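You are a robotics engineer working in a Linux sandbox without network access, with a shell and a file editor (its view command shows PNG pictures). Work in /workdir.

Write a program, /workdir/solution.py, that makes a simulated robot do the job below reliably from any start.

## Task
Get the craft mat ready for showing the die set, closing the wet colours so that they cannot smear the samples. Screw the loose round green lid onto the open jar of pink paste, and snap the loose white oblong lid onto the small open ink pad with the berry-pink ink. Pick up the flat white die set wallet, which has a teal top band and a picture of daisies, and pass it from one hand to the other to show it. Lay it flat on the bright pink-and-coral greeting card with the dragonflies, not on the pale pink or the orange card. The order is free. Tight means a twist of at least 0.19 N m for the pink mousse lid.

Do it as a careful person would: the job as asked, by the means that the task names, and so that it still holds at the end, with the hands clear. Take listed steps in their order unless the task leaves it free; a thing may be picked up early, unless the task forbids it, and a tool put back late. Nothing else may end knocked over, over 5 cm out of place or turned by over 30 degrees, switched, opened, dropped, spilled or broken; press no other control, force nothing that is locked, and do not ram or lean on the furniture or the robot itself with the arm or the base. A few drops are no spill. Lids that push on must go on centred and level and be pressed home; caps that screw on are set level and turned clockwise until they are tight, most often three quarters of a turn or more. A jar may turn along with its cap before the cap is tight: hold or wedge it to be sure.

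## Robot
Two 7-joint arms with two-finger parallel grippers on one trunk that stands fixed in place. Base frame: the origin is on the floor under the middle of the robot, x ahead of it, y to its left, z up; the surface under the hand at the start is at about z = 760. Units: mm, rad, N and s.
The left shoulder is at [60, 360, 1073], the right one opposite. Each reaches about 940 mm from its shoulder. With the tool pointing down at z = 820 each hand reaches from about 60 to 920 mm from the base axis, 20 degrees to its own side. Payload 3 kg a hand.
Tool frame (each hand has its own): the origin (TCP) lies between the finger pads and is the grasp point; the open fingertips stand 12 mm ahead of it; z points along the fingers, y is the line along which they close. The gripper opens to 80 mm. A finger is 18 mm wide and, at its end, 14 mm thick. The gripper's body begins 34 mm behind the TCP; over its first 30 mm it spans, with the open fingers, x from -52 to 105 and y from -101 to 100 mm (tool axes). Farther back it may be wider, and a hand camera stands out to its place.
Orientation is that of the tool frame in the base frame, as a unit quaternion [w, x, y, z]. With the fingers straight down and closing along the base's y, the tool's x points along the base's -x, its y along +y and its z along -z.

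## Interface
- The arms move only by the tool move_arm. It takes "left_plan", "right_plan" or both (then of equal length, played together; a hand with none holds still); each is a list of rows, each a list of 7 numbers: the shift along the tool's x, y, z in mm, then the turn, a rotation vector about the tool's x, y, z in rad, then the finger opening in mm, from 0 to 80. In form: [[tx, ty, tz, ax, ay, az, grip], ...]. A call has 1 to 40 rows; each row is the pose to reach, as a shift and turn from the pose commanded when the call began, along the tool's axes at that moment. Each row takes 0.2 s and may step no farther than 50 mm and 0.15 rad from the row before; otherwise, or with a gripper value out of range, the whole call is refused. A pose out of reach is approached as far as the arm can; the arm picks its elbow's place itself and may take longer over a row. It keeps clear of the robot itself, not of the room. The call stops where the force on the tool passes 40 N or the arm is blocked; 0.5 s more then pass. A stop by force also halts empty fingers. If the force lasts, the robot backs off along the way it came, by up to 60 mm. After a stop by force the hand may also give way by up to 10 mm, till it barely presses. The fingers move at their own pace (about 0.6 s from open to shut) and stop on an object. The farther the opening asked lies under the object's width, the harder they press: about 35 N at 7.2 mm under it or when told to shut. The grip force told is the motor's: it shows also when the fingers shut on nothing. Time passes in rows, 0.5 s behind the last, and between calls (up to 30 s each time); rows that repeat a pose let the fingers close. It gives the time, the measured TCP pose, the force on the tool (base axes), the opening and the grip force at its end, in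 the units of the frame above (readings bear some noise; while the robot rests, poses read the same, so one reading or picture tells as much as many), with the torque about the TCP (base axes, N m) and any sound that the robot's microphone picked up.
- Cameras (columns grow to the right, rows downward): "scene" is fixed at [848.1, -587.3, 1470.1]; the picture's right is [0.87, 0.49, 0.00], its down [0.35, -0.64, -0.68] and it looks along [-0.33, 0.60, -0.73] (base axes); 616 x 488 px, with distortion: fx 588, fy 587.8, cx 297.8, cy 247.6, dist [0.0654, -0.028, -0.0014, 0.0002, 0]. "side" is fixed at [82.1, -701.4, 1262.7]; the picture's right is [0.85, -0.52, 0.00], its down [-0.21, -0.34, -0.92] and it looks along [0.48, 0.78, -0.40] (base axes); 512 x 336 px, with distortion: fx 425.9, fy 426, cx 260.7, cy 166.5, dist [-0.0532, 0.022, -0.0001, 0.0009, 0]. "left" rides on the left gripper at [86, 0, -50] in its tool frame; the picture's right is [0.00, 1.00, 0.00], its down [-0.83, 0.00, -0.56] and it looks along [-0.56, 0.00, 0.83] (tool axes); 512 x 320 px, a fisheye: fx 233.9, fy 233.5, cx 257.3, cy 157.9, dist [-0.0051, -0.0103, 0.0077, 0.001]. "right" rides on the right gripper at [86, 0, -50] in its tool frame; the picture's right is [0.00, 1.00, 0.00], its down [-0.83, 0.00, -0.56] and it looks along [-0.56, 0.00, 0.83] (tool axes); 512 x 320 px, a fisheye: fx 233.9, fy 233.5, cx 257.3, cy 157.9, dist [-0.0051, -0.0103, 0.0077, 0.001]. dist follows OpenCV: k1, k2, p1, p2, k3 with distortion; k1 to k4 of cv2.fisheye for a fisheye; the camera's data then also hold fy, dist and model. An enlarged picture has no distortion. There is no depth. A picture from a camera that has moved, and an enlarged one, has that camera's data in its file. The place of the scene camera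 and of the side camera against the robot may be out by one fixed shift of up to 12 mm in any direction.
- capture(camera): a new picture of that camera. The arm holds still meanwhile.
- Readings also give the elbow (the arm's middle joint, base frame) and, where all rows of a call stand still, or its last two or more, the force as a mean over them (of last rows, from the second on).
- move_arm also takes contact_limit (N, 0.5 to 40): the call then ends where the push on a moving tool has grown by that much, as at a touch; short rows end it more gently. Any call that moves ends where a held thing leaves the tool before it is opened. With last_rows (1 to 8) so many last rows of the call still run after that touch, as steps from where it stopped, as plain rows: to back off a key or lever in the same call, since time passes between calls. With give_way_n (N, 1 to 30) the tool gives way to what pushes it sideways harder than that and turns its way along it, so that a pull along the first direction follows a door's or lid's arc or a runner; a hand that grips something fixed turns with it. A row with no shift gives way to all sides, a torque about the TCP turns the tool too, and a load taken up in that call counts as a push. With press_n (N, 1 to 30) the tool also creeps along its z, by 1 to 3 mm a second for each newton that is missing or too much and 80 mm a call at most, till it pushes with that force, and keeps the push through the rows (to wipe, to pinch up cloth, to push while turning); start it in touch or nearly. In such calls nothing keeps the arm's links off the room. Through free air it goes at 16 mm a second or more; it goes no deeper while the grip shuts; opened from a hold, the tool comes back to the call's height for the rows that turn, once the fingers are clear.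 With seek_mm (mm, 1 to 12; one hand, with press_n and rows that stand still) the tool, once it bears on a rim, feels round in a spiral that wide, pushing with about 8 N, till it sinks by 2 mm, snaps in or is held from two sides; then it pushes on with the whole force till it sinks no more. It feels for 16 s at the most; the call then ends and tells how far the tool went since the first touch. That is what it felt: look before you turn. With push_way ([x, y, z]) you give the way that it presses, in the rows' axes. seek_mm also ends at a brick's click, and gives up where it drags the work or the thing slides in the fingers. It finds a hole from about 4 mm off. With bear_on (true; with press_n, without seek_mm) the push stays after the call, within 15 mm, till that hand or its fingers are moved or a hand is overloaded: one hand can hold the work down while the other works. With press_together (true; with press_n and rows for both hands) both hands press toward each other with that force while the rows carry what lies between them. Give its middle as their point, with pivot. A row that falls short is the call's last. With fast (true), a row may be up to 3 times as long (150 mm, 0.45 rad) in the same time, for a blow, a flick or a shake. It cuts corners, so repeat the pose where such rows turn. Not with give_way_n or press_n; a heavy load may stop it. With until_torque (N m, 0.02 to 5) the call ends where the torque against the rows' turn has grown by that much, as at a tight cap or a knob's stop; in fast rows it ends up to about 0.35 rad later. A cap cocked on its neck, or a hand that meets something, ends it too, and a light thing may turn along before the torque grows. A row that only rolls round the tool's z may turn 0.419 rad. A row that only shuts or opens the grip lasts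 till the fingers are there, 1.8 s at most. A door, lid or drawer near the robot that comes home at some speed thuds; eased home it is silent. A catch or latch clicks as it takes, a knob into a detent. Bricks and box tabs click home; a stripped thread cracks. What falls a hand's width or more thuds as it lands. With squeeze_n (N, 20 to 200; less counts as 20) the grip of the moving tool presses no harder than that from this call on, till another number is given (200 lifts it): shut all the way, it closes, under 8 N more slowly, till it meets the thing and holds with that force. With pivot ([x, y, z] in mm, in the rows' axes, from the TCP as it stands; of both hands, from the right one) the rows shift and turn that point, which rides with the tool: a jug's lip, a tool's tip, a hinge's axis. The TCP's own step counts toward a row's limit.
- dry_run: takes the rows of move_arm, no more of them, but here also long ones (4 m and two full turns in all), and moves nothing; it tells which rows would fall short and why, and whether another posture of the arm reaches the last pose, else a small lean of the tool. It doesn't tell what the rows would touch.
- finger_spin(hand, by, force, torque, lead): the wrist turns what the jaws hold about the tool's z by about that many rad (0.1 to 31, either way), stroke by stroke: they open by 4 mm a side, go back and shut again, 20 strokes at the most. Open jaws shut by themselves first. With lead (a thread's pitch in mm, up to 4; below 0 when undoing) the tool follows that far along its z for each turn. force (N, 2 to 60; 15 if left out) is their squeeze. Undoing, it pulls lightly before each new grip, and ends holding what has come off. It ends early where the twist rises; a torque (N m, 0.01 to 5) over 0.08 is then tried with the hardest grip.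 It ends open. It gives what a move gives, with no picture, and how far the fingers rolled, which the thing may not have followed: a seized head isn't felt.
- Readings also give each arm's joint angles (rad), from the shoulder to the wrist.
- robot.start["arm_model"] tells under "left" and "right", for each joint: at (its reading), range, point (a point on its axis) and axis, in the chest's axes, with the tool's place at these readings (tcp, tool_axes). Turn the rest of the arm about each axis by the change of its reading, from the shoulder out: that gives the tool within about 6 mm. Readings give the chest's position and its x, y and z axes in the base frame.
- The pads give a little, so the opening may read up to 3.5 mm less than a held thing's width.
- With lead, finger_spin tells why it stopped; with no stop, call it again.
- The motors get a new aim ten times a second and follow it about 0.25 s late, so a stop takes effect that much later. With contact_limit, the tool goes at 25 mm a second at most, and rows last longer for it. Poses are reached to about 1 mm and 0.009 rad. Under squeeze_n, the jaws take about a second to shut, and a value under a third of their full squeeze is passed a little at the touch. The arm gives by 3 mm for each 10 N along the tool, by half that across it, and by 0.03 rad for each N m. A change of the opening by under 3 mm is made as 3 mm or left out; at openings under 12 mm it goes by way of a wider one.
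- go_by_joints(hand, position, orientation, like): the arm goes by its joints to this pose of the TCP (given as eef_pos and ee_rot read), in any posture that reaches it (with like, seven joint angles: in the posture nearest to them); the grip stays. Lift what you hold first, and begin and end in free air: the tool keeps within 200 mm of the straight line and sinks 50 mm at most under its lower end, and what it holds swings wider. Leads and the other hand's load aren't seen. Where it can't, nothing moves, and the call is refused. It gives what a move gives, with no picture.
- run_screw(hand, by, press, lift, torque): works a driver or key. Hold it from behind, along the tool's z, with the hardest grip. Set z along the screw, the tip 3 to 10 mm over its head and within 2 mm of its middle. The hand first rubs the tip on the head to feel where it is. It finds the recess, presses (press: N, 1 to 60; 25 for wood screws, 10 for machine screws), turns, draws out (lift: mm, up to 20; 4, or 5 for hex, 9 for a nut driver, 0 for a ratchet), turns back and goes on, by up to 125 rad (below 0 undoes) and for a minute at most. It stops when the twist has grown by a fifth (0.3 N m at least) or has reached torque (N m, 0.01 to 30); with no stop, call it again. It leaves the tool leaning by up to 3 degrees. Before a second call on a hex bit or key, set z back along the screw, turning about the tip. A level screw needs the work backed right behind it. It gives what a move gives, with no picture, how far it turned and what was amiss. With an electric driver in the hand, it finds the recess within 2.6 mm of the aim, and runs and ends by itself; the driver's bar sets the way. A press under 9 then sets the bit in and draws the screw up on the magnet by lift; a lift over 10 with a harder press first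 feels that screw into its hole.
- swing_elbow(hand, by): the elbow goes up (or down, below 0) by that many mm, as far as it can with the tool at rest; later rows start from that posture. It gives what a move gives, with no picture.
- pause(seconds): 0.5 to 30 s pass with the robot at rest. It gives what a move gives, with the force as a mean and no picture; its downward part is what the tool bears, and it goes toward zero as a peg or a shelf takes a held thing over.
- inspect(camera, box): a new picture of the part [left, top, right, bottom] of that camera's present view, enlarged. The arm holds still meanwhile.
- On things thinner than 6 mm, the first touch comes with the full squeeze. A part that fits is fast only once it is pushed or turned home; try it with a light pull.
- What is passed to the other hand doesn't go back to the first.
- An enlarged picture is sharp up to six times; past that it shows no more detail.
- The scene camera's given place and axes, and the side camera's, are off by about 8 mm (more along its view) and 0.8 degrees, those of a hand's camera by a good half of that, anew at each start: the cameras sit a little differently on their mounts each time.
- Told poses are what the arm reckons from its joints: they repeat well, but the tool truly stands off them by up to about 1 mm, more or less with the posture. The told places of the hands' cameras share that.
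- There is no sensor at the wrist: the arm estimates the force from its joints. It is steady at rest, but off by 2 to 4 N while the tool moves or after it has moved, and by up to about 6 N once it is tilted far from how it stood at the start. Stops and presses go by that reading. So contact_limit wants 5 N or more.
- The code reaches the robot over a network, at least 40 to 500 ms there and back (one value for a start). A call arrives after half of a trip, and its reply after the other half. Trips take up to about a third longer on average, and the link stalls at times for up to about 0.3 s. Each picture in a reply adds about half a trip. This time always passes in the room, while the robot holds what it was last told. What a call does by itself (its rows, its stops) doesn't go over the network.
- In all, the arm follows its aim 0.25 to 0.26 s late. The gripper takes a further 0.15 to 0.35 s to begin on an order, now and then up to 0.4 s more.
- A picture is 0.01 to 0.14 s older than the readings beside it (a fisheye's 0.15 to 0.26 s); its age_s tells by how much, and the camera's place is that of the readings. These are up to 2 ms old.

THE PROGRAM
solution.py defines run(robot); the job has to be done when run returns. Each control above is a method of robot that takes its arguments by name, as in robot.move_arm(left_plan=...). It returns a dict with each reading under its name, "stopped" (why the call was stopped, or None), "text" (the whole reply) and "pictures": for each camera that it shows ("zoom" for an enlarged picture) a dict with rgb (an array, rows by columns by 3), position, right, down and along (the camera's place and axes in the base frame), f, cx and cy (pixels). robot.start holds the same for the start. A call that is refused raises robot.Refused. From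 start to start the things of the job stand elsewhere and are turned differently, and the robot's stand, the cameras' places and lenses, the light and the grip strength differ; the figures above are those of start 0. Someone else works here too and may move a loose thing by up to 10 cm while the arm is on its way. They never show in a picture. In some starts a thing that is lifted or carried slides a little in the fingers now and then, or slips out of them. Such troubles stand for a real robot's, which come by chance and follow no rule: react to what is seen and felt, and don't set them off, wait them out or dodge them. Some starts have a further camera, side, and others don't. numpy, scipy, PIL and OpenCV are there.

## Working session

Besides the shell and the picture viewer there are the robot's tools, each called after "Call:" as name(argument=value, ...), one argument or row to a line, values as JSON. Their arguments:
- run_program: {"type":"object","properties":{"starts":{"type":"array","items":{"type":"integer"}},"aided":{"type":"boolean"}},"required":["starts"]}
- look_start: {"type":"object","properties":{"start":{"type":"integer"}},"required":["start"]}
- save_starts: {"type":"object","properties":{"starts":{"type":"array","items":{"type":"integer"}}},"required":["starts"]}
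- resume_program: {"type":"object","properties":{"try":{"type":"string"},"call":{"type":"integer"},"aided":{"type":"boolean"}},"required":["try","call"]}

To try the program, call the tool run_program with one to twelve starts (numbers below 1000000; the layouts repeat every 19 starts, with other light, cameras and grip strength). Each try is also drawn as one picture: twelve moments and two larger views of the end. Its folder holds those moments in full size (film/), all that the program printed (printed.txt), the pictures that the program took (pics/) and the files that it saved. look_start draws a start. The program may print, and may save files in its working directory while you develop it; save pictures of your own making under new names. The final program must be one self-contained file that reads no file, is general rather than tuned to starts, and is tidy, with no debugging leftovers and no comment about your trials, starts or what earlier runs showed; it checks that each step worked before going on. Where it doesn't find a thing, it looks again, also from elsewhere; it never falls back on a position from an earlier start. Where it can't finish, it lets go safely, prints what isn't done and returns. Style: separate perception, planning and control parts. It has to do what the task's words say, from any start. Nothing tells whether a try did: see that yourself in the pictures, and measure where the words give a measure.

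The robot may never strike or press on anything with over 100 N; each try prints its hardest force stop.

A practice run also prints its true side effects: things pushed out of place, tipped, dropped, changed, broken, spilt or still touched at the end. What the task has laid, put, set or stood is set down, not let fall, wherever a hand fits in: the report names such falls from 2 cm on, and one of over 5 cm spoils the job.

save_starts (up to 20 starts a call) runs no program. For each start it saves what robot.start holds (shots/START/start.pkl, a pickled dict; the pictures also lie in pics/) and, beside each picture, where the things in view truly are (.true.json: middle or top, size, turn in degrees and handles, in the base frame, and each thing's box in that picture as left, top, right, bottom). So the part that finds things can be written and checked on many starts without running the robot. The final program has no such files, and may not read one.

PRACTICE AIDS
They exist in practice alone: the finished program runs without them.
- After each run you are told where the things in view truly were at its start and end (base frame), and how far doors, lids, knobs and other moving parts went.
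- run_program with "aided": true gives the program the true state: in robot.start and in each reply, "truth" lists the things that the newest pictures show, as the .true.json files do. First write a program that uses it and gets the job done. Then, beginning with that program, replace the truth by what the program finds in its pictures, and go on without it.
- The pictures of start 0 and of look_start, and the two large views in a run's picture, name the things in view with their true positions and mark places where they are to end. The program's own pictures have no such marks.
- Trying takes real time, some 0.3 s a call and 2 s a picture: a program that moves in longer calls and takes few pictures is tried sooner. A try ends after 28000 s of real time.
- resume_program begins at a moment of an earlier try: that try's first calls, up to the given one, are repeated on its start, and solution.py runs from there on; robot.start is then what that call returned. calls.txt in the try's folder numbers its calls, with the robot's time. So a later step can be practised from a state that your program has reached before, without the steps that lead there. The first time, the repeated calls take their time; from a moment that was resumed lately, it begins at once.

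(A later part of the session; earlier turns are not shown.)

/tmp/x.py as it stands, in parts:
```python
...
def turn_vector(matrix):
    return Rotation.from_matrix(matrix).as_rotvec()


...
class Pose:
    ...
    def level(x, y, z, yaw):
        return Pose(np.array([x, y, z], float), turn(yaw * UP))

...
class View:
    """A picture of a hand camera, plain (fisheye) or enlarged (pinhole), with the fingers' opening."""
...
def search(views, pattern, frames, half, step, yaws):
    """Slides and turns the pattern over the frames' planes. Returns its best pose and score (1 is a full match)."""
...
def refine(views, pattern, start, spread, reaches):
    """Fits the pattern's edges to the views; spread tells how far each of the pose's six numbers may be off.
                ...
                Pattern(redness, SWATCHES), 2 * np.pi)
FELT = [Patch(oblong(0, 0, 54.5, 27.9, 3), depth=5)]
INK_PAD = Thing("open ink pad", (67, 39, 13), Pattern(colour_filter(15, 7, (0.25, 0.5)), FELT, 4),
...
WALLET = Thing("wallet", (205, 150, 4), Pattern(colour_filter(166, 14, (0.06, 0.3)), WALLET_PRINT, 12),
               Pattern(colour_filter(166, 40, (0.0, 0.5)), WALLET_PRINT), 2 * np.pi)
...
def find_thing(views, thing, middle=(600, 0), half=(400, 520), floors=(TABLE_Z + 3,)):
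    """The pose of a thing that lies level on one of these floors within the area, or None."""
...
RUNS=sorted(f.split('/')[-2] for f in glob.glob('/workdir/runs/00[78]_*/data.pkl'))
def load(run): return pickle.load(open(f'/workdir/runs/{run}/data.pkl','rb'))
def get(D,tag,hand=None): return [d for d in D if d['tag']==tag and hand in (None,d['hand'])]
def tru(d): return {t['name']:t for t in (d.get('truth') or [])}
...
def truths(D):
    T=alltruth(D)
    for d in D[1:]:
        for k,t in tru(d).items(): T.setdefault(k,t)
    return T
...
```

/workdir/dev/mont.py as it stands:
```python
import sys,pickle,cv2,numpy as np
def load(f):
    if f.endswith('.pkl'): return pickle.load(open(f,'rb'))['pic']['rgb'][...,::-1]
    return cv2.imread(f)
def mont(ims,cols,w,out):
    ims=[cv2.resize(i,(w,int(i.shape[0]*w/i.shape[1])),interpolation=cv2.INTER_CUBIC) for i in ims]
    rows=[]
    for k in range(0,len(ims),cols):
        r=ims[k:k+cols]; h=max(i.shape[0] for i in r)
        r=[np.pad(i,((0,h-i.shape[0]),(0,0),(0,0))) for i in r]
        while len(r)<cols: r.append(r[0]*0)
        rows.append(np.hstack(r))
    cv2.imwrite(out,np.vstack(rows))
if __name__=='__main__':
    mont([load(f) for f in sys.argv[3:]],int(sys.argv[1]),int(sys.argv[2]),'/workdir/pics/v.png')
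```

```bash
cd /workdir && cat dev/e4.py dev/e5.py dev/e6.py
```

```text
def run(robot):
    b=Bot(robot); h='right'
    def view(name,X,half=110):
        for cam in ('scene','side'):
            pic=b.tr('wallet',cam=cam) if cam=='scene' else robot.capture(camera=cam)['pictures'][cam]
            b.zoom(cam,pic,X,half*pic['f']/550,f'{name}_{cam}')
    b.go('left',[520,400,1050],DOWN)
    th=np.arcsin(22/135)
    R=frame([0,np.cos(th),-np.sin(th)],[0,0,1])
    b.go(h,[330,-60,980],R); b.rep(h)
    b.go(h,[292,10,871],R); b.rep(h)
    b.snap(h,'a')
    b.go(h,[292,70,871],R,step=5,contact_limit=8); b.rep(h)
    view('b',[330,60,850])
    b.path(h,[b.cmd[h]]*8,grip=list(np.linspace(70,0,8))); b.rep(h,'closed')
    b.grip(h,0); b.rep(h,'closed')
    view('c',[330,60,850])
    b.go(h,[292,70,950],R,step=20); b.rep(h)
    R2=frame([0,1,0],[0,0,1])
    b.go(h,[430,-30,960],R2,step=25); b.rep(h)
    view('d',[500,30,960])
    b.go('left',[500,200,1150],DOWN); b.rep('left'); b.snap('left','e')
    L=frame([0,-1,0],[0,0,-1])
    b.go('left',[500,200,960],L); b.rep('left'); b.snap('left','f')
    b.go('left',[500,95,960],L,step=10); b.rep('left')
    b.grip('left',0); b.rep('left','closed'); b.rep(h)
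    view('g',[500,30,960])
    b.grip(h,80); b.go(h,[430,-130,960]); b.rep(h); b.rep('left')
    view('h',[500,30,960])
    b.go(h,[450,-250,1050],DOWN); b.rep(h)
    h='left'
    W=150;d=10;zs=773.5
    yaw=D(5); u=np.array([np.sin(yaw),-np.cos(yaw),0]); up=np.array([0,0,1.])
    F=np.array([646,99,zs])+u*W/2
    def Rt(t): return frame(u*np.cos(t)-up*np.sin(t),-up*np.cos(t)-u*np.sin(t))
    a0=D(37)
    P=F+(W-d)*(-u*np.cos(a0)+up*np.sin(a0))
    b.go(h,P+[0,0,60],Rt(a0),step=25); b.rep(h)
    b.go(h,P+[0,0,1],Rt(a0),step=10); b.rep(h)
    view('i',[646,130,820])
    b.path(h,[b.cmd[h]]*8,grip=list(np.linspace(10,80,8))); b.rep(h,'open')
    b.grip(h,80)
    view('j',[646,130,820])
    a1=a0-np.arcsin(40/W)
    N=lambda a:F+W*(-u*np.cos(a)+up*np.sin(a))
    c=Rt(a0).T@(N(a1)-P); print('contact',c)
    t2=D(60); a2=np.arcsin((10+(12-c[2])*np.sin(t2))/W)
    poses=[]
    for s in np.linspace(0,1,13)[1:]:
        R=Rt(a0+(t2-a0)*s); poses.append((N(a1+(a2-a1)*s)-R@c,R))
    b.path(h,poses); b.rep(h,'low')
    view('k',[646,130,820])
    p,R=b.cmd[h]
    b.go(h,p-u*10,step=2); b.tr('wallet')
    b.go(h,p-u*30,step=3); b.rep(h,'out')
    view('l',[646,130,820])
    b.go(h,p-u*60+up*150)
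    view('m',[646,130,820])
import os
def lean(A,f):
    e=np.array([np.cos(A),np.sin(A),0]);up=np.array([0,0,1.]);z=e*np.sin(f)-up*np.cos(f);x=e*np.cos(f)+up*np.sin(f)
    return np.column_stack([x,np.cross(z,x),z])
def run(robot):
    b=Bot(robot); h='right'; k=int(os.getcwd().split('start')[-1])
    T=truth(robot.start); pad=np.array(T['pink dye ink pad']['centre']); off=pad-[539,-157,773]; jar=np.array(T['pink mousse jar']['centre'])
    def get(name,dflt):
        for cam in (h,'scene'):
            t=truth(robot.capture(camera=cam))
            if name in t: return np.array(t[name]['centre']),t[name]['yaw']
        print('not seen',name); return np.array(dflt),-90
    b.go('left',off+[450,400,1050],DOWN)
    ds,dl,dy=[(1.5,0,0),(-1.5,0,0),(2.5,0,0),(-2.5,0,0),(0,1.5,0),(0,2.5,0),(0,4,0),(4,0,0),(0,0,2),(0,0,4),(0,0,7),(2,2,2)][k%12]
    jo=[(0,0),(1.5,0),(-1.5,0),(0,1.5),(2.5,0),(-2.5,0),(0,2.5),(3.5,0),(0,3.5),(-3.5,0),(5,0),(0,0)][k%12]
    print('OFFS',ds,dl,dy,'jar',jo)
    Ra=lean(D(-90),0)
    b.go(h,off+[400,-170,900],Ra); c,yaw=get('pink dye pad lid',off+[400,-170,766]); print('padlid',c-off,yaw); Ra=lean(D(yaw),0)
    b.go(h,[*c[:2],790],Ra); b.go(h,[*c[:2],774.5],step=10); b.grip(h,0); b.go(h,[*c[:2],860]); b.rep(h,'lifted')
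    Rb=lean(D(-66+dy),0); P=pad+Rb[:,0]*(-ds)+Rb[:,1]*dl
    b.go(h,[*P[:2],860],Rb); b.go(h,[*P[:2],803]); b.go(h,[*P[:2],780],step=2,contact_limit=6); b.rep(h,'touch')
    b.grip(h,0,n=10,press_n=25); b.rep(h,'press'); b.extra(); b.grip(h,80); b.go(h,[*P[:2],900]); b.cmd[h]=(b.pose(h)[0],Rb)
    b.tr('pink dye',cam=h)
    f=D(25)
    b.go(h,off+[400,-80,920],lean(D(-40),f)); c,yaw=get('pink mousse lid',off+[400,-50,767]); print('lid',c-off)
    R=lean(D(45),f); b.go(h,[*c[:2],900],R); b.rep(h); b.go(h,[*c[:2],795]); b.go(h,[*c[:2],776.5],step=8); b.rep(h); b.grip(h,0); b.go(h,[*c[:2],900]); b.rep(h,'lifted')
    A0=D(40); A1=D(-15)
    home=np.array([*(jar[:2]+jo),0.])
    b.go(h,home+[0,0,880],lean(A0,f)); b.tr('mousse'); b.go(h,home+[0,0,828]); b.rep(h); b.go(h,home+[0,0,800],step=2,contact_limit=6); b.rep(h,'touch'); b.tr('mousse',cam=h)
    z=b.pose(h)[0][2]
    for s in range(9):
        press=10 if s==0 else 30
        p0=b.cmd[h][0]; Tz=[]
        for j in range(4):
            R0=b.cmd[h][1]; pw=[float(x) for x in R0.T@[0,0,-1]]
            poses=[(p0+(np.r_[home[:2],p0[2]]-p0)*t,lean(A0+(A1-A0)*t,f)) for t in ((2*j+1)/8,(2*j+2)/8)]
            r=b.path(h,poses,press_n=press,push_way=pw); Tz.append(r['right_wrist_torque'][2])
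        b.rep(h,f'stroke{s} {np.mean(Tz):.2f}'); b.tr('mousse',cam=h)
        c=b.pose(h)[0]
        b.grip(h,80); b.go(h,b.cmd[h][0]+[0,0,30]); b.cmd[h]=(np.r_[b.cmd[h][0][:2],b.pose(h)[0][2]],b.cmd[h][1])
        if s==8: break
        b.go(h,[*c[:2],z+10],lean(A0,f)); b.go(h,[*c[:2],z-1.5]); b.grip(h,0)
    b.go(h,home+[-50,0,920])
import os
def lean(A,f):
    e=np.array([np.cos(A),np.sin(A),0]);up=np.array([0,0,1.]);z=e*np.sin(f)-up*np.cos(f);x=e*np.cos(f)+up*np.sin(f)
    return np.column_stack([x,np.cross(z,x),z])
CAM=np.array([86,0,-50.])
def posture(arm,p,R):
    best=None
    for q7 in (-2.8,-0.8,1.2):
        q=arm.ik(np.array(p,float),R,np.array([0.1,0,0,2.0,0,1.1,q7]))
        if q is not None:
            m=np.sum(((q-np.array([0,0,0,1.8,0,1.3,-0.8]))/(arm.hi-arm.lo))**2)
            if best is None or m<best[0]: best=(m,q)
    return None if best is None else best[1]
SURVEY={'right':[(330,-150,1100,180,0),(560,-330,1100,230,0),(780,-250,1100,300,10),(760,-50,1100,360,25),(540,-100,1100,350,32),(380,-20,1130,300,30)],
        'left':[(300,200,1130,180,0),(540,330,1100,130,0),(720,170,1100,60,20),(480,60,1120,240,10),(400,150,1140,190,32)]}
def run(robot):
    b=Bot(robot); arms={h:Arm(robot.start,h) for h in ('left','right')}
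    data=[dict(tag='start',start={k:v for k,v in robot.start.items()})]; log=open('log.txt','w')
    T=truth(robot.start)
    def keep(tag,h,pic,r):
        data.append(dict(tag=tag,hand=h,pic=pic,pose=b.pose(h),width=b.last[h+'_grip_width'],truth=r.get('truth')))
        T.update(truth(r))
    def snap(tag,h):
        r=robot.capture(camera=h); keep(tag,h,r['pictures'][h],r); return r['pictures'][h]
    def zoom(tag,h,pic,X,rad):
        X=np.array(X,float); u,v=project(pic,X[None])[0]; half=pic['f']*np.arcsin(min(.9,rad/np.linalg.norm(X-pic['position'])))
        box=[int(max(0,u-half)),int(max(0,v-half)),int(min(512,u+half)),int(min(320,v+half))]
        r=robot.inspect(camera=h,box=box); keep(tag,h,r['pictures']['zoom'],r)
    def travel(h,p,R):
        q=posture(arms[h],p,R)
        r=b.joints(h,p,R,q); print(h,p,None if q is None else q,r[h+'_joint angles'],r['time'],file=log)
    def camat(h,c,A,f):
        R=lean(D(A),D(f)); travel(h,np.array(c,float)-R@CAM,R)
    def C(n): return np.array(T[n]['centre'],float)
    b.go('right',[*b.cmd['right'][0][:2],1060]); b.go('left',[*b.cmd['left'][0][:2],1060])
    travel('right',[400,-420,1060],DOWN)
    for s in SURVEY['left']: camat('left',s[:3],*s[3:]); snap('survey','left')
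    travel('left',[400,420,1060],DOWN)
    h='right'
    for s in SURVEY[h]: camat(h,s[:3],*s[3:]); snap('survey',h)
    # pad lid
    c=C('pink dye pad lid'); R=lean(D(-90),0)
    travel(h,c+[0,50,130],R); b.go(h,c+[0,50,75]); p=snap('padlid',h); zoom('padlid_z',h,p,c,55)
    b.go(h,c+[0,0,50]); p=snap('padlid2',h); zoom('padlid2_z',h,p,c,50)
    c=C('pink dye pad lid')
    for i in range(12):
        d=[np.zeros(3),np.array([.5,0,0]),np.array([0,0,2.]),np.array([0,0,8.])][i//3]*(1 if i%2 else -1)
        b.go(h,b.cmd[h][0]+d); print('fine',d,b.pose(h)[0]-b.cmd[h][0],logr(b.pose(h)[1]@R.T)*1000,file=log)
    b.go(h,[*c[:2],790]); b.go(h,[*c[:2],774.5],step=10); b.grip(h,0); b.go(h,[*c[:2],860])
    pad=C('pink dye ink pad'); Rb=lean(D(-66),0)
    b.go(h,[*(pad-Rb[:,0]*55)[:2],860],Rb); b.go(h,[*(pad-Rb[:,0]*55)[:2],845]); p=snap('pad',h); zoom('pad_z',h,p,pad+[0,0,6],48); zoom('padlid_held',h,p,b.pose(h)[0]-[0,0,4],42)
    pad=C('pink dye ink pad')
    b.go(h,[*pad[:2],830]); b.go(h,[*pad[:2],801]); b.go(h,[*pad[:2],780],step=2,contact_limit=6)
    r=b.grip(h,0,n=10,press_n=25); print('snap' in r['text'],b.pose(h)[0],file=log); b.grip(h,80); b.go(h,[*pad[:2],860]); b.cmd[h]=b.pose(h)
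    b.go(h,[*(pad-Rb[:,0]*55)[:2],845],Rb); p=snap('padclosed',h); zoom('padclosed_z',h,p,pad+[0,0,10],55)
    b.go(h,b.cmd[h][0]+[0,0,100])
    # green lid
    c=C('pink mousse lid'); R=lean(D(30),D(25)); e=np.array([np.cos(D(30)),np.sin(D(30)),0])
    travel(h,c+[0,0,200],R); b.go(h,c+[0,0,125]-e*30); p=snap('lid',h); zoom('lid_z',h,p,c,55)
    R=lean(D(45),D(25)); c=C('pink mousse lid')
    b.go(h,[*c[:2],890],R); b.go(h,[*c[:2],830],R); p=snap('lid2',h); zoom('lid2_z',h,p,c,50); c=C('pink mousse lid')
    b.go(h,[*c[:2],795]); b.go(h,[*c[:2],776.5],step=8); b.grip(h,0); b.go(h,[*c[:2],960])
    jar=C('pink mousse jar'); R=lean(D(30),D(25))
    travel(h,[*(jar-e*57)[:2],950],R); b.go(h,[*(jar-e*57)[:2],875]); p=snap('jar',h); zoom('jar_z',h,p,jar+[0,0,15],44); zoom('lid_held',h,p,b.pose(h)[0]-[0,0,8],44)
    jar=C('pink mousse jar')
    b.go(h,[*jar[:2],860]); p=snap('jar2',h); zoom('jar2_z',h,p,jar+[0,0,15],44)
    b.go(h,[*jar[:2],828]); print('over',b.pose(h)[0]-jar,file=log); b.go(h,[*jar[:2],800],step=2,contact_limit=6); print('touch',b.pose(h)[0]-jar,file=log)
    b.grip(h,80); b.go(h,[*jar[:2],875]); b.go(h,[*(jar-e*57)[:2],875]); p=snap('jarclosed',h); zoom('jarclosed_z',h,p,jar+[0,0,20],48)
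    b.go(h,b.cmd[h][0]+[0,0,100])
    # wallet
    w=C('die set wallet'); off=w-[362,130,848]; off[2]=0
    th=np.arcsin(22/135); R=frame([0,np.cos(th),-np.sin(th)],[0,0,1])
    travel(h,off+[330,-100,1000],R); b.go(h,off+[292,10,871],R); snap('wallet_side',h)
    b.go(h,off+[292,70,871],R,step=5,contact_limit=8)
    b.path(h,[b.cmd[h]]*8,grip=list(np.linspace(70,0,8))); b.grip(h,0)
    b.go(h,off+[292,70,950],R,step=20); b.go(h,[430,-30,960],frame([0,1,0],[0,0,1]),step=25)
    for cam in [(480,200,1200,130,0),(560,60,1220,170,25)]:
        camat('left',cam[:3],*cam[3:]); snap('wallet_held','left')
    pickle.dump(data,open('data.pkl','wb'))
```

```bash
cd /workdir && cat dev/data.py dev/c8.py dev/c9.py dev/c10.py dev/show.py; ls start0/pics runs/008_start38 runs/008_start38/film
```

```text
import pickle,glob,time
np.set_printoptions(precision=2,suppress=True,linewidth=200)
RUNS=sorted(f.split('/')[-2] for f in glob.glob('/workdir/runs/00[78]_*/data.pkl'))
def load(run): return pickle.load(open(f'/workdir/runs/{run}/data.pkl','rb'))
def get(D,tag,hand=None): return [d for d in D if d['tag']==tag and hand in (None,d['hand'])]
def tru(d): return {t['name']:t for t in (d.get('truth') or [])}
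def alltruth(D):
    T={}
    for d in get(D,'survey'): T.update(tru(d))
    return T
def save(ims,cols,w):
    import sys; sys.path.insert(0,'/workdir/dev'); from mont import mont
    mont([np.ascontiguousarray(np.clip(i if i.ndim==3 else np.dstack([i]*3),0,255).astype(np.uint8)[...,::-1]) for i in ims],cols,w,'/workdir/pics/v.png')
M={}
NAMES={'white lid':('pink dye pad lid',772),'open ink pad':('pink dye ink pad',779),'green lid':('pink mousse lid',773.5),'open jar':('pink mousse jar',802),'wallet':('die set wallet',851),'dragonfly card':('dragonfly greeting card',771)}
def err(P,t,z,per):
    y=np.degrees(P.yaw)-t['yaw']-90; per=np.degrees(per)
    return np.array([*(P.p-[*t['centre'][:2],z]),(y+per/2)%per-per/2 if per else 0])
def truths(D):
    T=alltruth(D)
    for d in D[1:]:
        for k,t in tru(d).items(): T.setdefault(k,t)
    return T
if __name__=='__main__':
  for run in RUNS:
    D=load(run); T=truths(D); V=[]
    for h in ('right','left'):
        S=get(D,'survey',h); cast=colour_cast([d['pic'] for d in S]); m=calibrate_mount([View(d['pic'],80) for d in S]); M[run,h]=(m,cast)
        V+=[View(d['pic'],80,m,cast) for d in S]
    for th in (PAD_LID,INK_PAD,JAR_LID,JAR,WALLET,CARD):
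        t=time.time(); P=find_thing(V,th,floors=np.arange(760,920,15) if th is WALLET else (763,)); n,z=NAMES[th.name]
        print(run[-2:],th.name,round(SCORE,2),None if P is None else err(P,T[n],z,th.period),np.round(DBG,2),round(time.time()-t,1))
  pickle.dump(M,open('/workdir/dev/mounts.pkl','wb'))
M=pickle.load(open('/workdir/dev/mounts.pkl','rb'))
out={}
for run in RUNS:
    D=load(run); T=truths(D)
    def view(tag,k=0):
        d=get(D,tag)[k]; return View(d['pic'],d['width'],*M[run,d['hand']]),d
    def lying(tag,th,z=None,name=None):
        v,d=view(tag); n,z0=NAMES[th.name]; t=tru(d).get(n,T[n]); z=z or z0
        P=find_thing([v],th,t['centre'][:2],15,(z-th.size[2],)); s=SCORE
        if P is None: out.setdefault(tag,[]).append([s]+[np.nan]*7); return
        P,sh=refine([v],th.fine,P,LYING,(2,1,.6)); out.setdefault(tag,[]).append([s,sh,*err(P,t,z,th.period),*DBG])
    lying('padlid_z',PAD_LID); lying('padlid2_z',PAD_LID); lying('pad_z',INK_PAD); lying('padclosed_z',PAD_LID,784)
    lying('lid_z',JAR_LID); lying('lid2_z',JAR_LID); lying('jar_z',JAR); lying('jarclosed_z',JAR_LID,809)
    for tag,th,dz in (('padlid_held',PAD_LID,2.5),('lid_held',JAR_LID,3)):
        v,d=view(tag); tcp=d['pose'][0]
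        P,s=search([v],th.rough,[Pose.level(*tcp[:2],tcp[2]-dz,0)],15,.8,th.yaws(rad(5)))
        P,sh=refine([v],th.rough,P,[3,3,3,.1,.1,.1],(3,2)); P,sh=refine([v],th.fine,P,[3,3,3,.1,.1,.1],(1.5,1,.6))
        y=d['pose'][1][:,1]; x=np.cross(y,-UP); o=P.p-tcp
        out.setdefault(tag,[]).append([s,sh,o@x,o@y,o[2]+dz,np.degrees(P.R[:,2]@x),np.degrees(P.R[:,2]@y),np.degrees(P.R[:,0]@x),*DBG])
for k,a in out.items():
    a=np.array(a); print(k,'mean',np.nanmean(a,0),'\n      std',np.nanstd(a,0), 'nan',np.isnan(a[:,1]).sum())
print(np.array(out['pad_z'])[:,2:4]-np.array(out['padlid_z'])[:,2:4])
print(np.array(out['jar_z'])[:,2:4]-np.array(out['jarclosed_z'])[:,2:4])
M=pickle.load(open('/workdir/dev/mounts.pkl','rb'))
ims=[]
for run in RUNS[1:4]:
    D=load(run); T=truths(D)
    d=get(D,'jar_z')[0]; v=View(d['pic'],d['width'],*M[run,'right']); t=T['pink mousse jar']
    P=find_thing([v],JAR,t['centre'][:2],15,(766,)); P,sh=refine([v],JAR.fine,P,LYING,(2,1,.6)); print(v.camera.p-P.p)
    a=np.linspace(0,2*np.pi,900); r=np.arange(22,35,.08)
    g=P.apply(np.stack([r[:,None]*np.cos(a),r[:,None]*np.sin(a),0*r[:,None]*a],-1))
    im,_=v.sample(v.rgb,g); im[int((30.3-22)/.08),::6]=[0,0,255]; ims.append(im*1.2); ims.append(v.sample(JAR.fine.colour(v.rgb),g)[0]*255)
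d=get(D,'pad_z')[0]; v=View(d['pic'],d['width'],*M[run,'right']); t=T['pink dye ink pad']
P=find_thing([v],INK_PAD,t['centre'][:2],15,(766,)); print(P.p,DBG)
for rs in ((2,),(2,1),(2,1,.6)): print(refine([v],INK_PAD.fine,P,LYING,rs),DBG)
g=plane_points(P,(36,20),.08); im,ok=v.sample(v.rgb,g); im[~ok]*=.5; ims+=[im,v.sample(redness(v.rgb),g)[0]*255]
save(ims,2,900)
import sys,pickle,cv2,numpy as np
sys.path.insert(0,'/workdir/dev')
from mont import mont
cols,w=int(sys.argv[1]),int(sys.argv[2]); tags=sys.argv[3].split(',')
ims=[]
for run in sys.argv[4:]:
    for d in pickle.load(open(f'/workdir/runs/{run}/data.pkl','rb')):
        if d['tag'] in tags: ims.append(np.ascontiguousarray(d['pic']['rgb'][...,::-1]))
mont(ims,cols,w,'/workdir/pics/v.png')
runs/008_start38:
calls.txt
data.pkl
film
film.png
log.txt
pics
printed.txt
solution.py

runs/008_start38/film:
00_0s.png
01_15s.png
02_28s.png
03_39s.png
04_50s.png
05_60s.png
06_66s.png
07_78s.png
08_89s.png
09_102s.png
10_115s.png
11_126s.png

start0/pics:
000_left.json
000_left.png
000_right.json
000_right.png
000_scene.json
000_scene.png
000_side.json
000_side.png
```

View /workdir/start0/pics/000_scene.png

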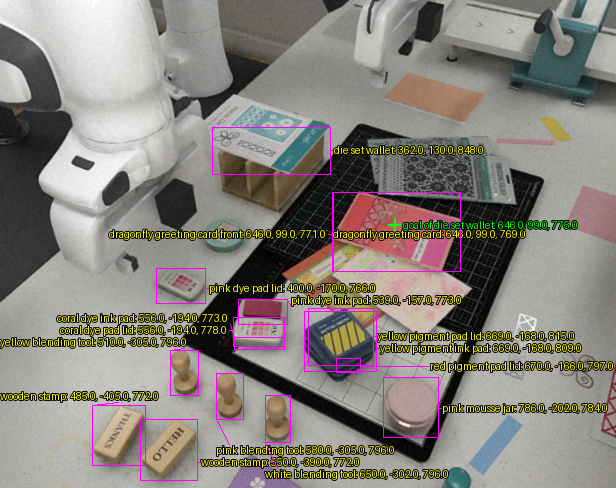

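```bash
cd /workdir && python3 - <<'E'
import json,glob,pickle
for k in range(19):
    T={}
    for f in glob.glob(f'shots/{k}/pics/*.true.json'):
        d=json.load(open(f)); d=d if isinstance(d,list) else d.get('things',d)
        for t in d: T[t['name']]=t
    s=pickle.load(open(f'shots/{k}/start.pkl','rb'))
    print(k,*[(n.split()[-1][:4],*[round(x) for x in T[n]['centre'][:2]],round(T[n]['yaw'])) for n in ('pink dye pad lid','pink dye ink pad','pink mousse lid','pink mousse jar','die set wallet','dragonfly greeting card') if n in T], list(s['pictures']))
print({n:(t['centre'],t['size']) for n,t in T.items()})
print(s['arm_model']['right']['range'])
E
sed -i 's/FELT = \[Patch(oblong(0, 0, 54.5, 27.9, 3), depth=5)\]/FELT = [Patch(oblong(0, 0, 54.5, 27.9, 3))]/' src/c_things.py
cat src/[abc]_*.py dev/data.py > /tmp/x.py; sed '/^if __name__/,$d' dev/c8.py >> /tmp/x.py; cat dev/c9.py >> /tmp/x.py; python3 /tmp/x.py
```

```text
0 ('lid', 400, -170, -90) ('pad', 539, -157, -66) ('jar', 786, -202, 152) ('wall', 362, 130, -90) ('card', 646, 99, -85) ['scene', 'right', 'left', 'side']
1 ('pad', 589, -107, -66) ('lid', 450, 0, -90) ('jar', 831, -167, 65) ('wall', 412, 180, -90) ('card', 696, 149, -85) ['scene', 'right', 'left', 'side']
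2 ('pad', 539, -157, -66) ('jar', 783, -204, -113) ('wall', 362, 130, -90) ('card', 646, 99, -85) ['scene', 'right', 'left', 'side']
3 ('pad', 539, -157, -66) ('jar', 771, -224, 90) ('wall', 362, 130, -90) ('card', 646, 99, -85) ['scene', 'right', 'left', 'side']
4 ('pad', 589, -107, -66) ('lid', 450, 0, -90) ('jar', 832, -103, 1) ('wall', 412, 180, -90) ('card', 696, 149, -85) ['scene', 'right', 'left', 'side']
5 ('pad', 589, -157, -66) ('jar', 825, -208, 16) ('wall', 412, 130, -90) ('card', 696, 99, -85) ['scene', 'right', 'left', 'side']
6 ('pad', 589, -57, -66) ('jar', 832, -60, -138) ('wall', 413, 230, -90) ('card', 697, 199, -85) ['scene', 'right', 'left', 'side']
7 ('lid', 450, -120, -90) ('pad', 589, -107, -66) ('jar', 832, -172, -16) ('wall', 412, 180, -90) ('card', 696, 149, -85) ['scene', 'right', 'left', 'side']
8 ('pad', 589, -107, -66) ('jar', 853, -82, -99) ('wall', 412, 180, -90) ('card', 696, 149, -85) ['scene', 'right', 'left', 'side']
9 ('lid', 450, -120, -90) ('pad', 589, -107, -66) ('jar', 836, -92, 30) ('wall', 412, 180, -90) ('card', 696, 149, -85) ['scene', 'right', 'left', 'side']
10 ('pad', 539, -107, -66) ('jar', 787, -90, 29) ('wall', 362, 180, -90) ('card', 646, 149, -85) ['scene', 'right', 'left', 'side']
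11 ('pad', 589, -57, -66) ('lid', 450, 50, -90) ('jar', 822, -119, 173) ('wall', 413, 230, -90) ('card', 697, 199, -85) ['scene', 'right', 'left', 'side']
12 ('lid', 400, -120, -90) ('pad', 539, -107, -66) ('jar', 794, -164, 14) ('wall', 362, 180, -90) ('card', 646, 149, -85) ['scene', 'right', 'left', 'side']
13 ('pad', 539, -157, -66) ('jar', 782, -194, -141) ('wall', 362, 130, -90) ('card', 646, 99, -85) ['scene', 'right', 'left', 'side']
14 ('pad', 589, -107, -66) ('jar', 832, -170, 85) ('wall', 412, 180, -90) ('card', 696, 149, -85) ['scene', 'right', 'left', 'side']
15 ('lid', 500, -70, -90) ('pad', 639, -57, -66) ('lid', 500, 50, -90) ('jar', 889, -105, 56) ('wall', 462, 230, -90) ('card', 746, 199, -85) ['scene', 'right', 'left', 'side']
16 ('pad', 539, -107, -66) ('jar', 785, -106, 30) ('wall', 362, 180, -90) ('card', 646, 149, -85) ['scene', 'right', 'left', 'side']
17 ('lid', 450, -120, -90) ('pad', 589, -107, -66) ('jar', 819, -81, 3) ('wall', 412, 180, -90) ('card', 696, 149, -85) ['scene', 'right', 'left', 'side']
18 ('pad', 589, -107, -66) ('jar', 843, -102, -45) ('wall', 412, 180, -90) ('card', 696, 149, -85) ['scene', 'right', 'left', 'side']
padlid_z mean [ 0.87  1.   -0.6   0.03 -0.3  -0.02 -0.08  0.3 ] 
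      std [0.03 0.   0.5  0.54 0.13 0.03 0.02 0.  ] nan 0
padlid2_z mean [ 0.85  1.   -0.62 -0.4  -0.48 -0.06 -0.07  0.3 ] 
      std [0.01 0.   0.43 0.7  0.26 0.03 0.02 0.  ] nan 0
pad_z mean [ 0.94  1.   -0.44 -0.26 -0.42  0.   -0.07  0.3 ] 
      std [0.01 0.   0.52 0.53 0.32 0.03 0.02 0.  ] nan 0
padclosed_z mean [ 0.79  1.   -0.85 -0.02  0.08 -0.1  -0.08  0.3 ] 
      std [0.01 0.   0.54 0.66 0.19 0.15 0.02 0.  ] nan 0
lid_z mean [ 0.96  0.99 -0.02 -1.58 -0.18 -0.03  0.    0.3 ] 
      std [0.01 0.   0.4  0.6  0.16 0.03 0.01 0.  ] nan 0
lid2_z mean [ 0.93  0.99  0.56 -1.29 -0.23 -0.04  0.    0.3 ] 
      std [0.02 0.   0.35 0.63 0.17 0.03 0.01 0.  ] nan 0
jar_z mean [ 0.96  0.79 -0.24 -1.71 -0.08  0.    0.11  1.49] 
      std [0.01 0.08 0.4  0.4  0.35 0.   0.01 0.51] nan 0
jarclosed_z mean [ 0.92  0.99 -0.23 -0.95 -0.09  0.06  0.01  0.3 ] 
      std [0.01 0.   0.48 0.44 0.11 0.16 0.01 0.  ] nan 0
padlid_held mean [ 0.89  1.    0.46  0.82 -0.61 -0.04 -0.06  0.15 -0.06  0.3 ] 
      std [0.02 0.   0.57 0.54 0.34 0.26 0.17 0.13 0.02 0.  ] nan 0
lid_held mean [  0.85   0.99  -0.54   1.16  -1.12   0.04  -0.13 -39.86   0.     0.3 ] 
      std [0.03 0.   0.43 0.41 0.29 0.12 0.16 2.67 0.01 0.  ] nan 0
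[[ 0.18 -0.11]
 [ 0.2  -0.17]
 [ 0.11 -0.49]
 [ 0.1  -0.42]
 [ 0.27 -0.21]
 [ 0.11 -0.34]]
[[-0.25 -0.63]
 [ 0.46 -0.31]
 [-0.73 -0.42]
 [-0.1  -0.73]
 [ 0.4  -1.41]
 [ 0.11 -1.06]]Traceback (most recent call last):
  File "<stdin>", line 9, in <module>
KeyError: 'size'
```

```bash
cd /workdir && python3 - <<'E'
import json,glob,pickle
T={}
for f in glob.glob(f'shots/0/pics/*.true.json'):
    d=json.load(open(f)); d=d if isinstance(d,list) else d.get('things',d)
    for t in d: T[t['name']]=t
for n,t in T.items(): print({k:v for k,v in t.items() if k!='box'})
s=pickle.load(open(f'shots/0/start.pkl','rb'))
print(s['arm_model']['right']); print(s['arm_model']['left']['range'])
E
python3 dev/show.py 4 480 wallet_held,wallet_side 008_start38 008_start41 008_start46 007_start20
```

```text
{'name': 'pink mousse jar', 'centre': [786.0, -202.0, 784.0], 'size': [66.0, 66.0, 36.0], 'yaw': 152.0, 'tilt': 0, 'foot_top_z': [766.0, 802.0]}
{'name': 'pink dye ink pad', 'centre': [539.0, -157.0, 773.0], 'size': [39.0, 67.0, 13.0], 'yaw': -66.0, 'tilt': 0, 'foot_top_z': [766.0, 779.0]}
{'name': 'die set wallet', 'centre': [362.0, 130.0, 848.0], 'size': [150.0, 205.0, 1.0], 'yaw': -90.0, 'tilt': 0, 'foot_top_z': [847.0, 848.0]}
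{'name': 'dragonfly greeting card', 'centre': [646.0, 99.0, 769.0], 'size': [133.0, 181.0, 1.0], 'yaw': -85.0, 'tilt': 3, 'foot_top_z': [766.0, 773.0]}
{'name': 'yellow blending tool', 'centre': [510.0, -305.0, 796.0], 'size': [32.0, 32.0, 73.0], 'yaw': -90.0, 'tilt': 0, 'foot_top_z': [760.0, 833.0]}
{'name': 'pink blending tool', 'centre': [580.0, -305.0, 796.0], 'size': [32.0, 32.0, 73.0], 'yaw': -90.0, 'tilt': 0, 'foot_top_z': [760.0, 833.0]}
{'name': 'coral dye pad lid', 'centre': [556.0, -194.0, 778.0], 'size': [39.0, 68.0, 12.0], 'yaw': -66.0, 'tilt': 0, 'foot_top_z': [772.0, 784.0]}
{'name': 'coral dye ink pad', 'centre': [556.0, -194.0, 773.0], 'size': [39.0, 67.0, 13.0], 'yaw': -66.0, 'tilt': 0, 'foot_top_z': [766.0, 779.0]}
{'name': 'wooden stamp', 'centre': [550.0, -390.0, 772.0], 'size': [62.0, 34.0, 25.0], 'yaw': -96.0, 'tilt': 0, 'foot_top_z': [760.0, 785.0]}
{'name': 'pink dye pad lid', 'centre': [400.0, -170.0, 766.0], 'size': [39.0, 68.0, 12.0], 'yaw': -90.0, 'tilt': 0, 'foot_top_z': [760.0, 772.0]}
{'name': 'white blending tool', 'centre': [650.0, -302.0, 796.0], 'size': [32.0, 32.0, 73.0], 'yaw': -90.0, 'tilt': 0, 'foot_top_z': [760.0, 833.0]}
{'name': 'dragonfly greeting card front', 'centre': [646.0, 99.0, 771.0], 'handles': [[653.0, 33.0, 774.0]], 'moves': 'turns', 'axis': [-1.0, -0.09, 0.0], 'pivot': [640.0, 165.0, 767.0], 'now': -0.0, 'shut_open': [0.0, 178.0]}
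{'name': 'yellow pigment pad lid', 'centre': [669.0, -168.0, 815.0], 'size': [65.0, 65.0, 10.0], 'yaw': -119.0, 'tilt': 0, 'foot_top_z': [810.0, 820.0]}
{'name': 'yellow pigment ink pad', 'centre': [669.0, -168.0, 809.0], 'size': [75.0, 75.0, 14.0], 'yaw': -119.0, 'tilt': 0, 'foot_top_z': [802.0, 816.0]}
{'name': 'red pigment pad lid', 'centre': [670.0, -166.0, 797.0], 'size': [65.0, 65.0, 10.0], 'yaw': -114.0, 'tilt': 0, 'foot_top_z': [792.0, 802.0]}
{'at': [0.11606, -0.25709, 0.09634, 2.53963, 0.03246, 0.85731, 0.18832], 'range': [[-2.86234, 2.86234], [-1.72788, 1.72788], [-2.86234, 2.86234], [0.10472, 3.03687], [-2.86234, 2.86234], [-0.57596, 3.12414], [-3.64774, 2.07694]], 'point': [[60.0, -360.0, 0.0], [60.0, -360.0, 0.0], [-19.8, -369.3, 305.6], [58.2, -352.2, 326.5], [396.0, -285.1, 137.8], [396.0, -285.1, 137.8], [482.6, -268.7, 30.9]], 'axis': [[0.0, 0.0, 1.0], [-0.1159, 0.9933, 0.0], [-0.2525, -0.0295, 0.9671], [-0.2078, 0.9779, -0.0245], [0.7432, 0.1416, -0.6539], [-0.1871, 0.9823, 0.0], [0.0008, 0.0002, -1.0]], 'slides': [False, False, False, False, False, False, False], 'tcp': [482.6, -268.6, -69.1], 'tool_axes': [[-1.0, 0.0002, -0.0008], [0.0002, 1.0, 0.0002], [0.0008, 0.0002, -1.0]]}
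[[-2.86234, 2.86234], [-1.72788, 1.72788], [-2.86234, 2.86234], [0.10472, 3.03687], [-2.86234, 2.86234], [-0.57596, 3.12414], [-3.64774, 2.07694]]
```

View /workdir/pics/v.png

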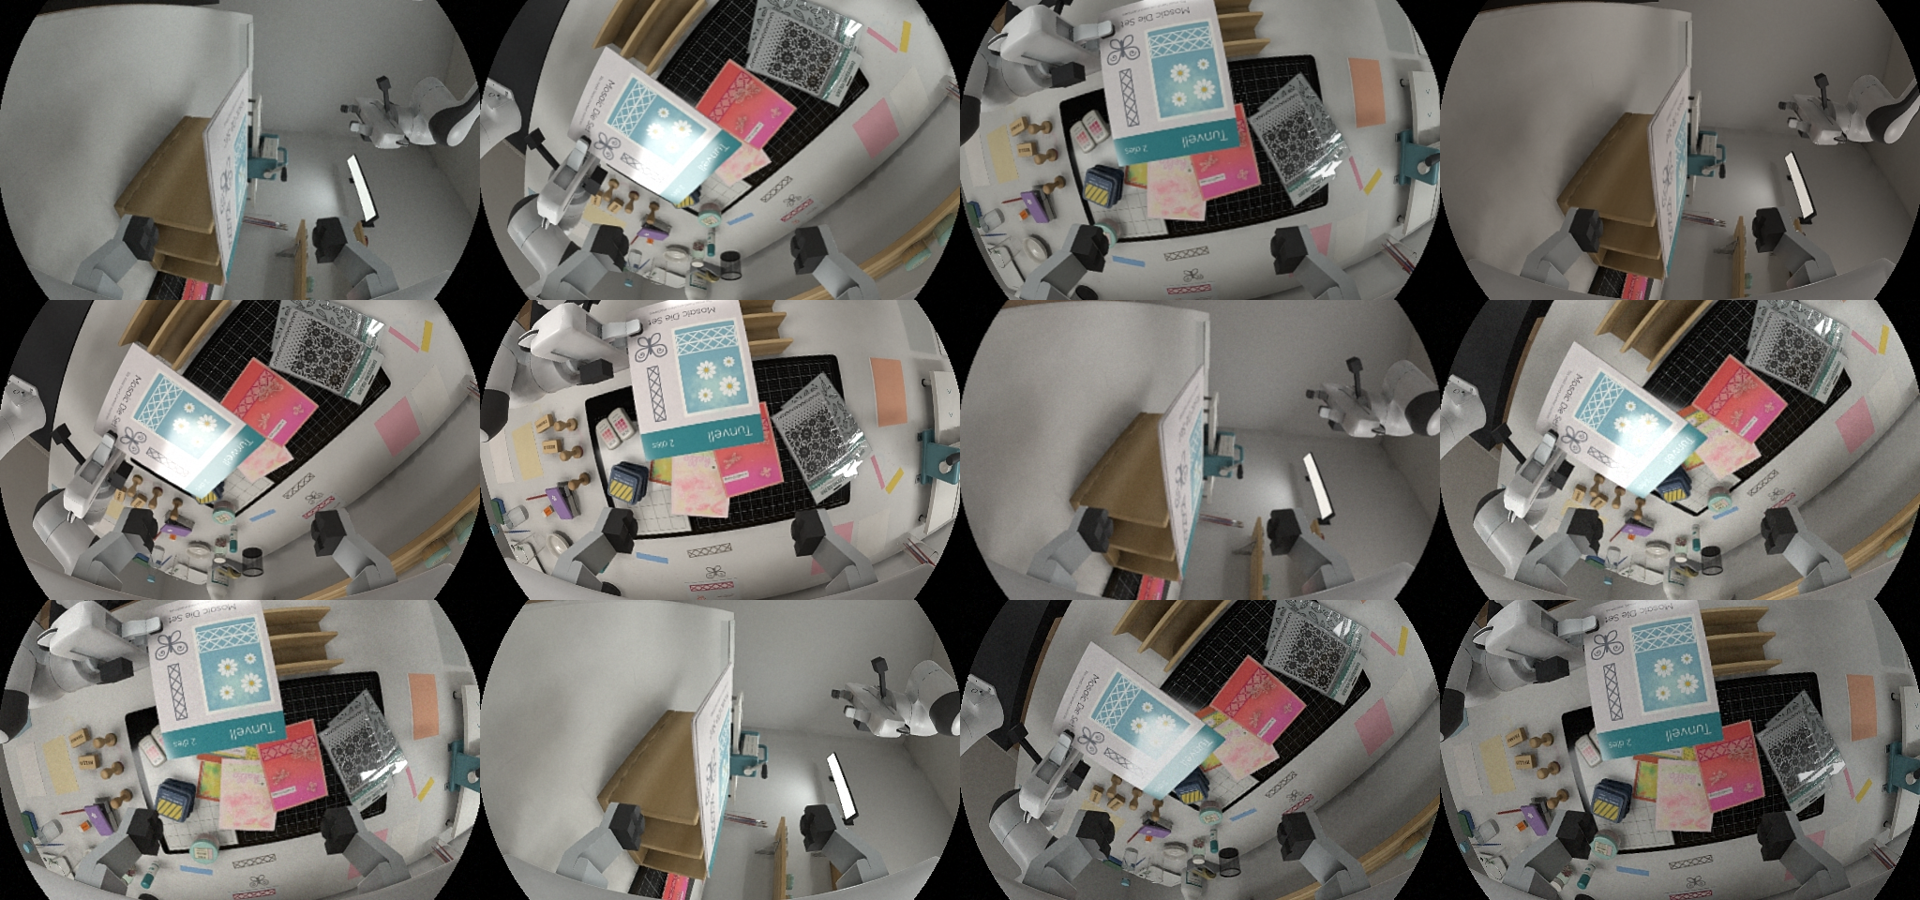

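```bash
cd /workdir && cat > dev/c11.py <<'E'
M=pickle.load(open('/workdir/dev/mounts.pkl','rb'))
for run in RUNS:
    D=load(run); S=get(D,'wallet_held'); V=[View(d['pic'],80,*M[run,'left']) for d in S]
    t=tru(S[1]).get('die set wallet') or tru(S[0]).get('die set wallet')
    for vs in (V,V[:1],V[1:]):
        P,s=search(vs,WALLET.rough,[Pose.level(500,34,959,0)],60,4,np.arange(-.6,.6,.1))
        P,sh=refine(vs,WALLET.rough,P,[10,10,10,.15,.15,.15],(12,8,5)); P,sh=refine(vs,WALLET.fine,P,[10,10,10,.15,.15,.15],(5,3,2))
        print(run[-2:],len(vs),round(s,2),round(sh,2),P.p-t['centre'],np.degrees(turn_vector(P.R)),t['yaw'],t['tilt'],np.round(DBG,2))
    V=[]
    for h in ('right','left'): V+=[View(d['pic'],80,*M[run,h]) for d in get(D,'survey',h)]
    P=find_thing(V,WALLET,floors=np.arange(760,920,15)); T=truths(D)['die set wallet']
    near=sorted(V,key=lambda v:np.linalg.norm(v.camera.p-P.p))[:4]
    P,sh=refine(near,WALLET.fine,P,[10,10,10,.15,.15,.15],(5,3,2)); print('  lying',P.p-T['centre'],np.degrees(turn_vector(P.R)),sh)
E
cat src/[abc]_*.py dev/data.py > /tmp/x.py; sed '/^if __name__/,$d' dev/c8.py >> /tmp/x.py; cat dev/c11.py >> /tmp/x.py; python3 /tmp/x.py
```

```text
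20 2 0.85 0.93 [0.72 1.97 3.53] [-1.2   1.13 -0.59] -90.0 0 [-0.67  0.56]
20 1 0.43 0.86 [0.2  2.68 4.18] [-0.73  0.46 -0.51] -90.0 0 [-0.67  0.35]
20 1 0.87 0.94 [0.86 1.86 3.57] [-1.22  1.81 -0.59] -90.0 0 [-0.71  0.64]
  lying [1.39 1.36 1.96] [ 0.23 -0.44  0.07] 0.9666666666666667
34 2 0.83 0.89 [ 1.82 -0.36  3.99] [-0.9   0.6  -0.27] -90.0 0 [-0.59  0.5 ]
34 1 0.47 0.9 [1.14 0.46 4.92] [-0.8   0.35 -0.28] -90.0 0 [-0.78  0.3 ]
34 1 0.85 0.87 [ 2.08 -0.51  6.44] [ 0.71 -1.97 -0.13] -90.0 0 [-0.77  0.3 ]
  lying [ 2.42 -0.35  2.3 ] [ 0.2  -1.    0.12] 0.9541666666666667
38 2 0.83 0.91 [ 1.55 -0.5   5.06] [-1.17  1.42 -0.93] -91.0 0 [-0.69  0.58]
38 1 0.47 0.9 [ 1.55 -0.39  5.23] [-1.6   1.38 -1.44] -91.0 0 [-0.49  0.43]
38 1 0.85 0.97 [ 1.65 -0.44  4.61] [-2.41  3.36 -0.51] -91.0 0 [-0.8   0.65]
  lying [ 2.67 -1.37  3.53] [-0.26 -0.31  0.05] 0.9625
41 2 0.86 0.9 [1.81 1.59 5.69] [-0.63  1.04 -0.62] -90.0 0 [-0.88  0.48]
41 1 0.49 0.86 [1.45 2.17 6.66] [-1.02  0.81 -0.89] -90.0 0 [-0.98  0.33]
41 1 0.88 0.96 [1.82 1.59 4.64] [-1.82  2.63 -0.39] -90.0 0 [-0.77  0.64]
  lying [2.74 0.81 3.1 ] [ 0.16 -0.08  0.01] 0.975
46 2 0.83 0.9 [2.14 0.16 4.18] [-1.31  0.9  -0.72] -90.0 0 [-0.79  0.54]
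46 1 0.45 0.88 [1.59 0.82 5.1 ] [-1.1   0.43 -0.77] -90.0 0 [-0.84  0.3 ]
46 1 0.86 0.92 [ 2.4  -0.16  3.57] [-0.62  2.19 -0.54] -90.0 0 [-0.75  0.68]
  lying [ 3.14 -0.18  3.  ] [ 0.06 -0.67  0.2 ] 0.9583333333333334
55 2 0.84 0.86 [ 1.05 -0.36  5.32] [-1.09  0.04 -0.83] -91.0 0 [-0.84  0.37]
55 1 0.46 0.84 [ 0.9  -0.17  5.27] [-1.07 -0.35 -0.95] -91.0 0 [-0.83  0.3 ]
55 1 0.86 0.9 [ 0.96 -0.69  4.2 ] [-1.02  2.32 -0.88] -91.0 0 [-0.95  0.65]
  lying [ 2.89 -0.96  2.27] [-0.2  -1.55  0.08] 0.9583333333333334
```

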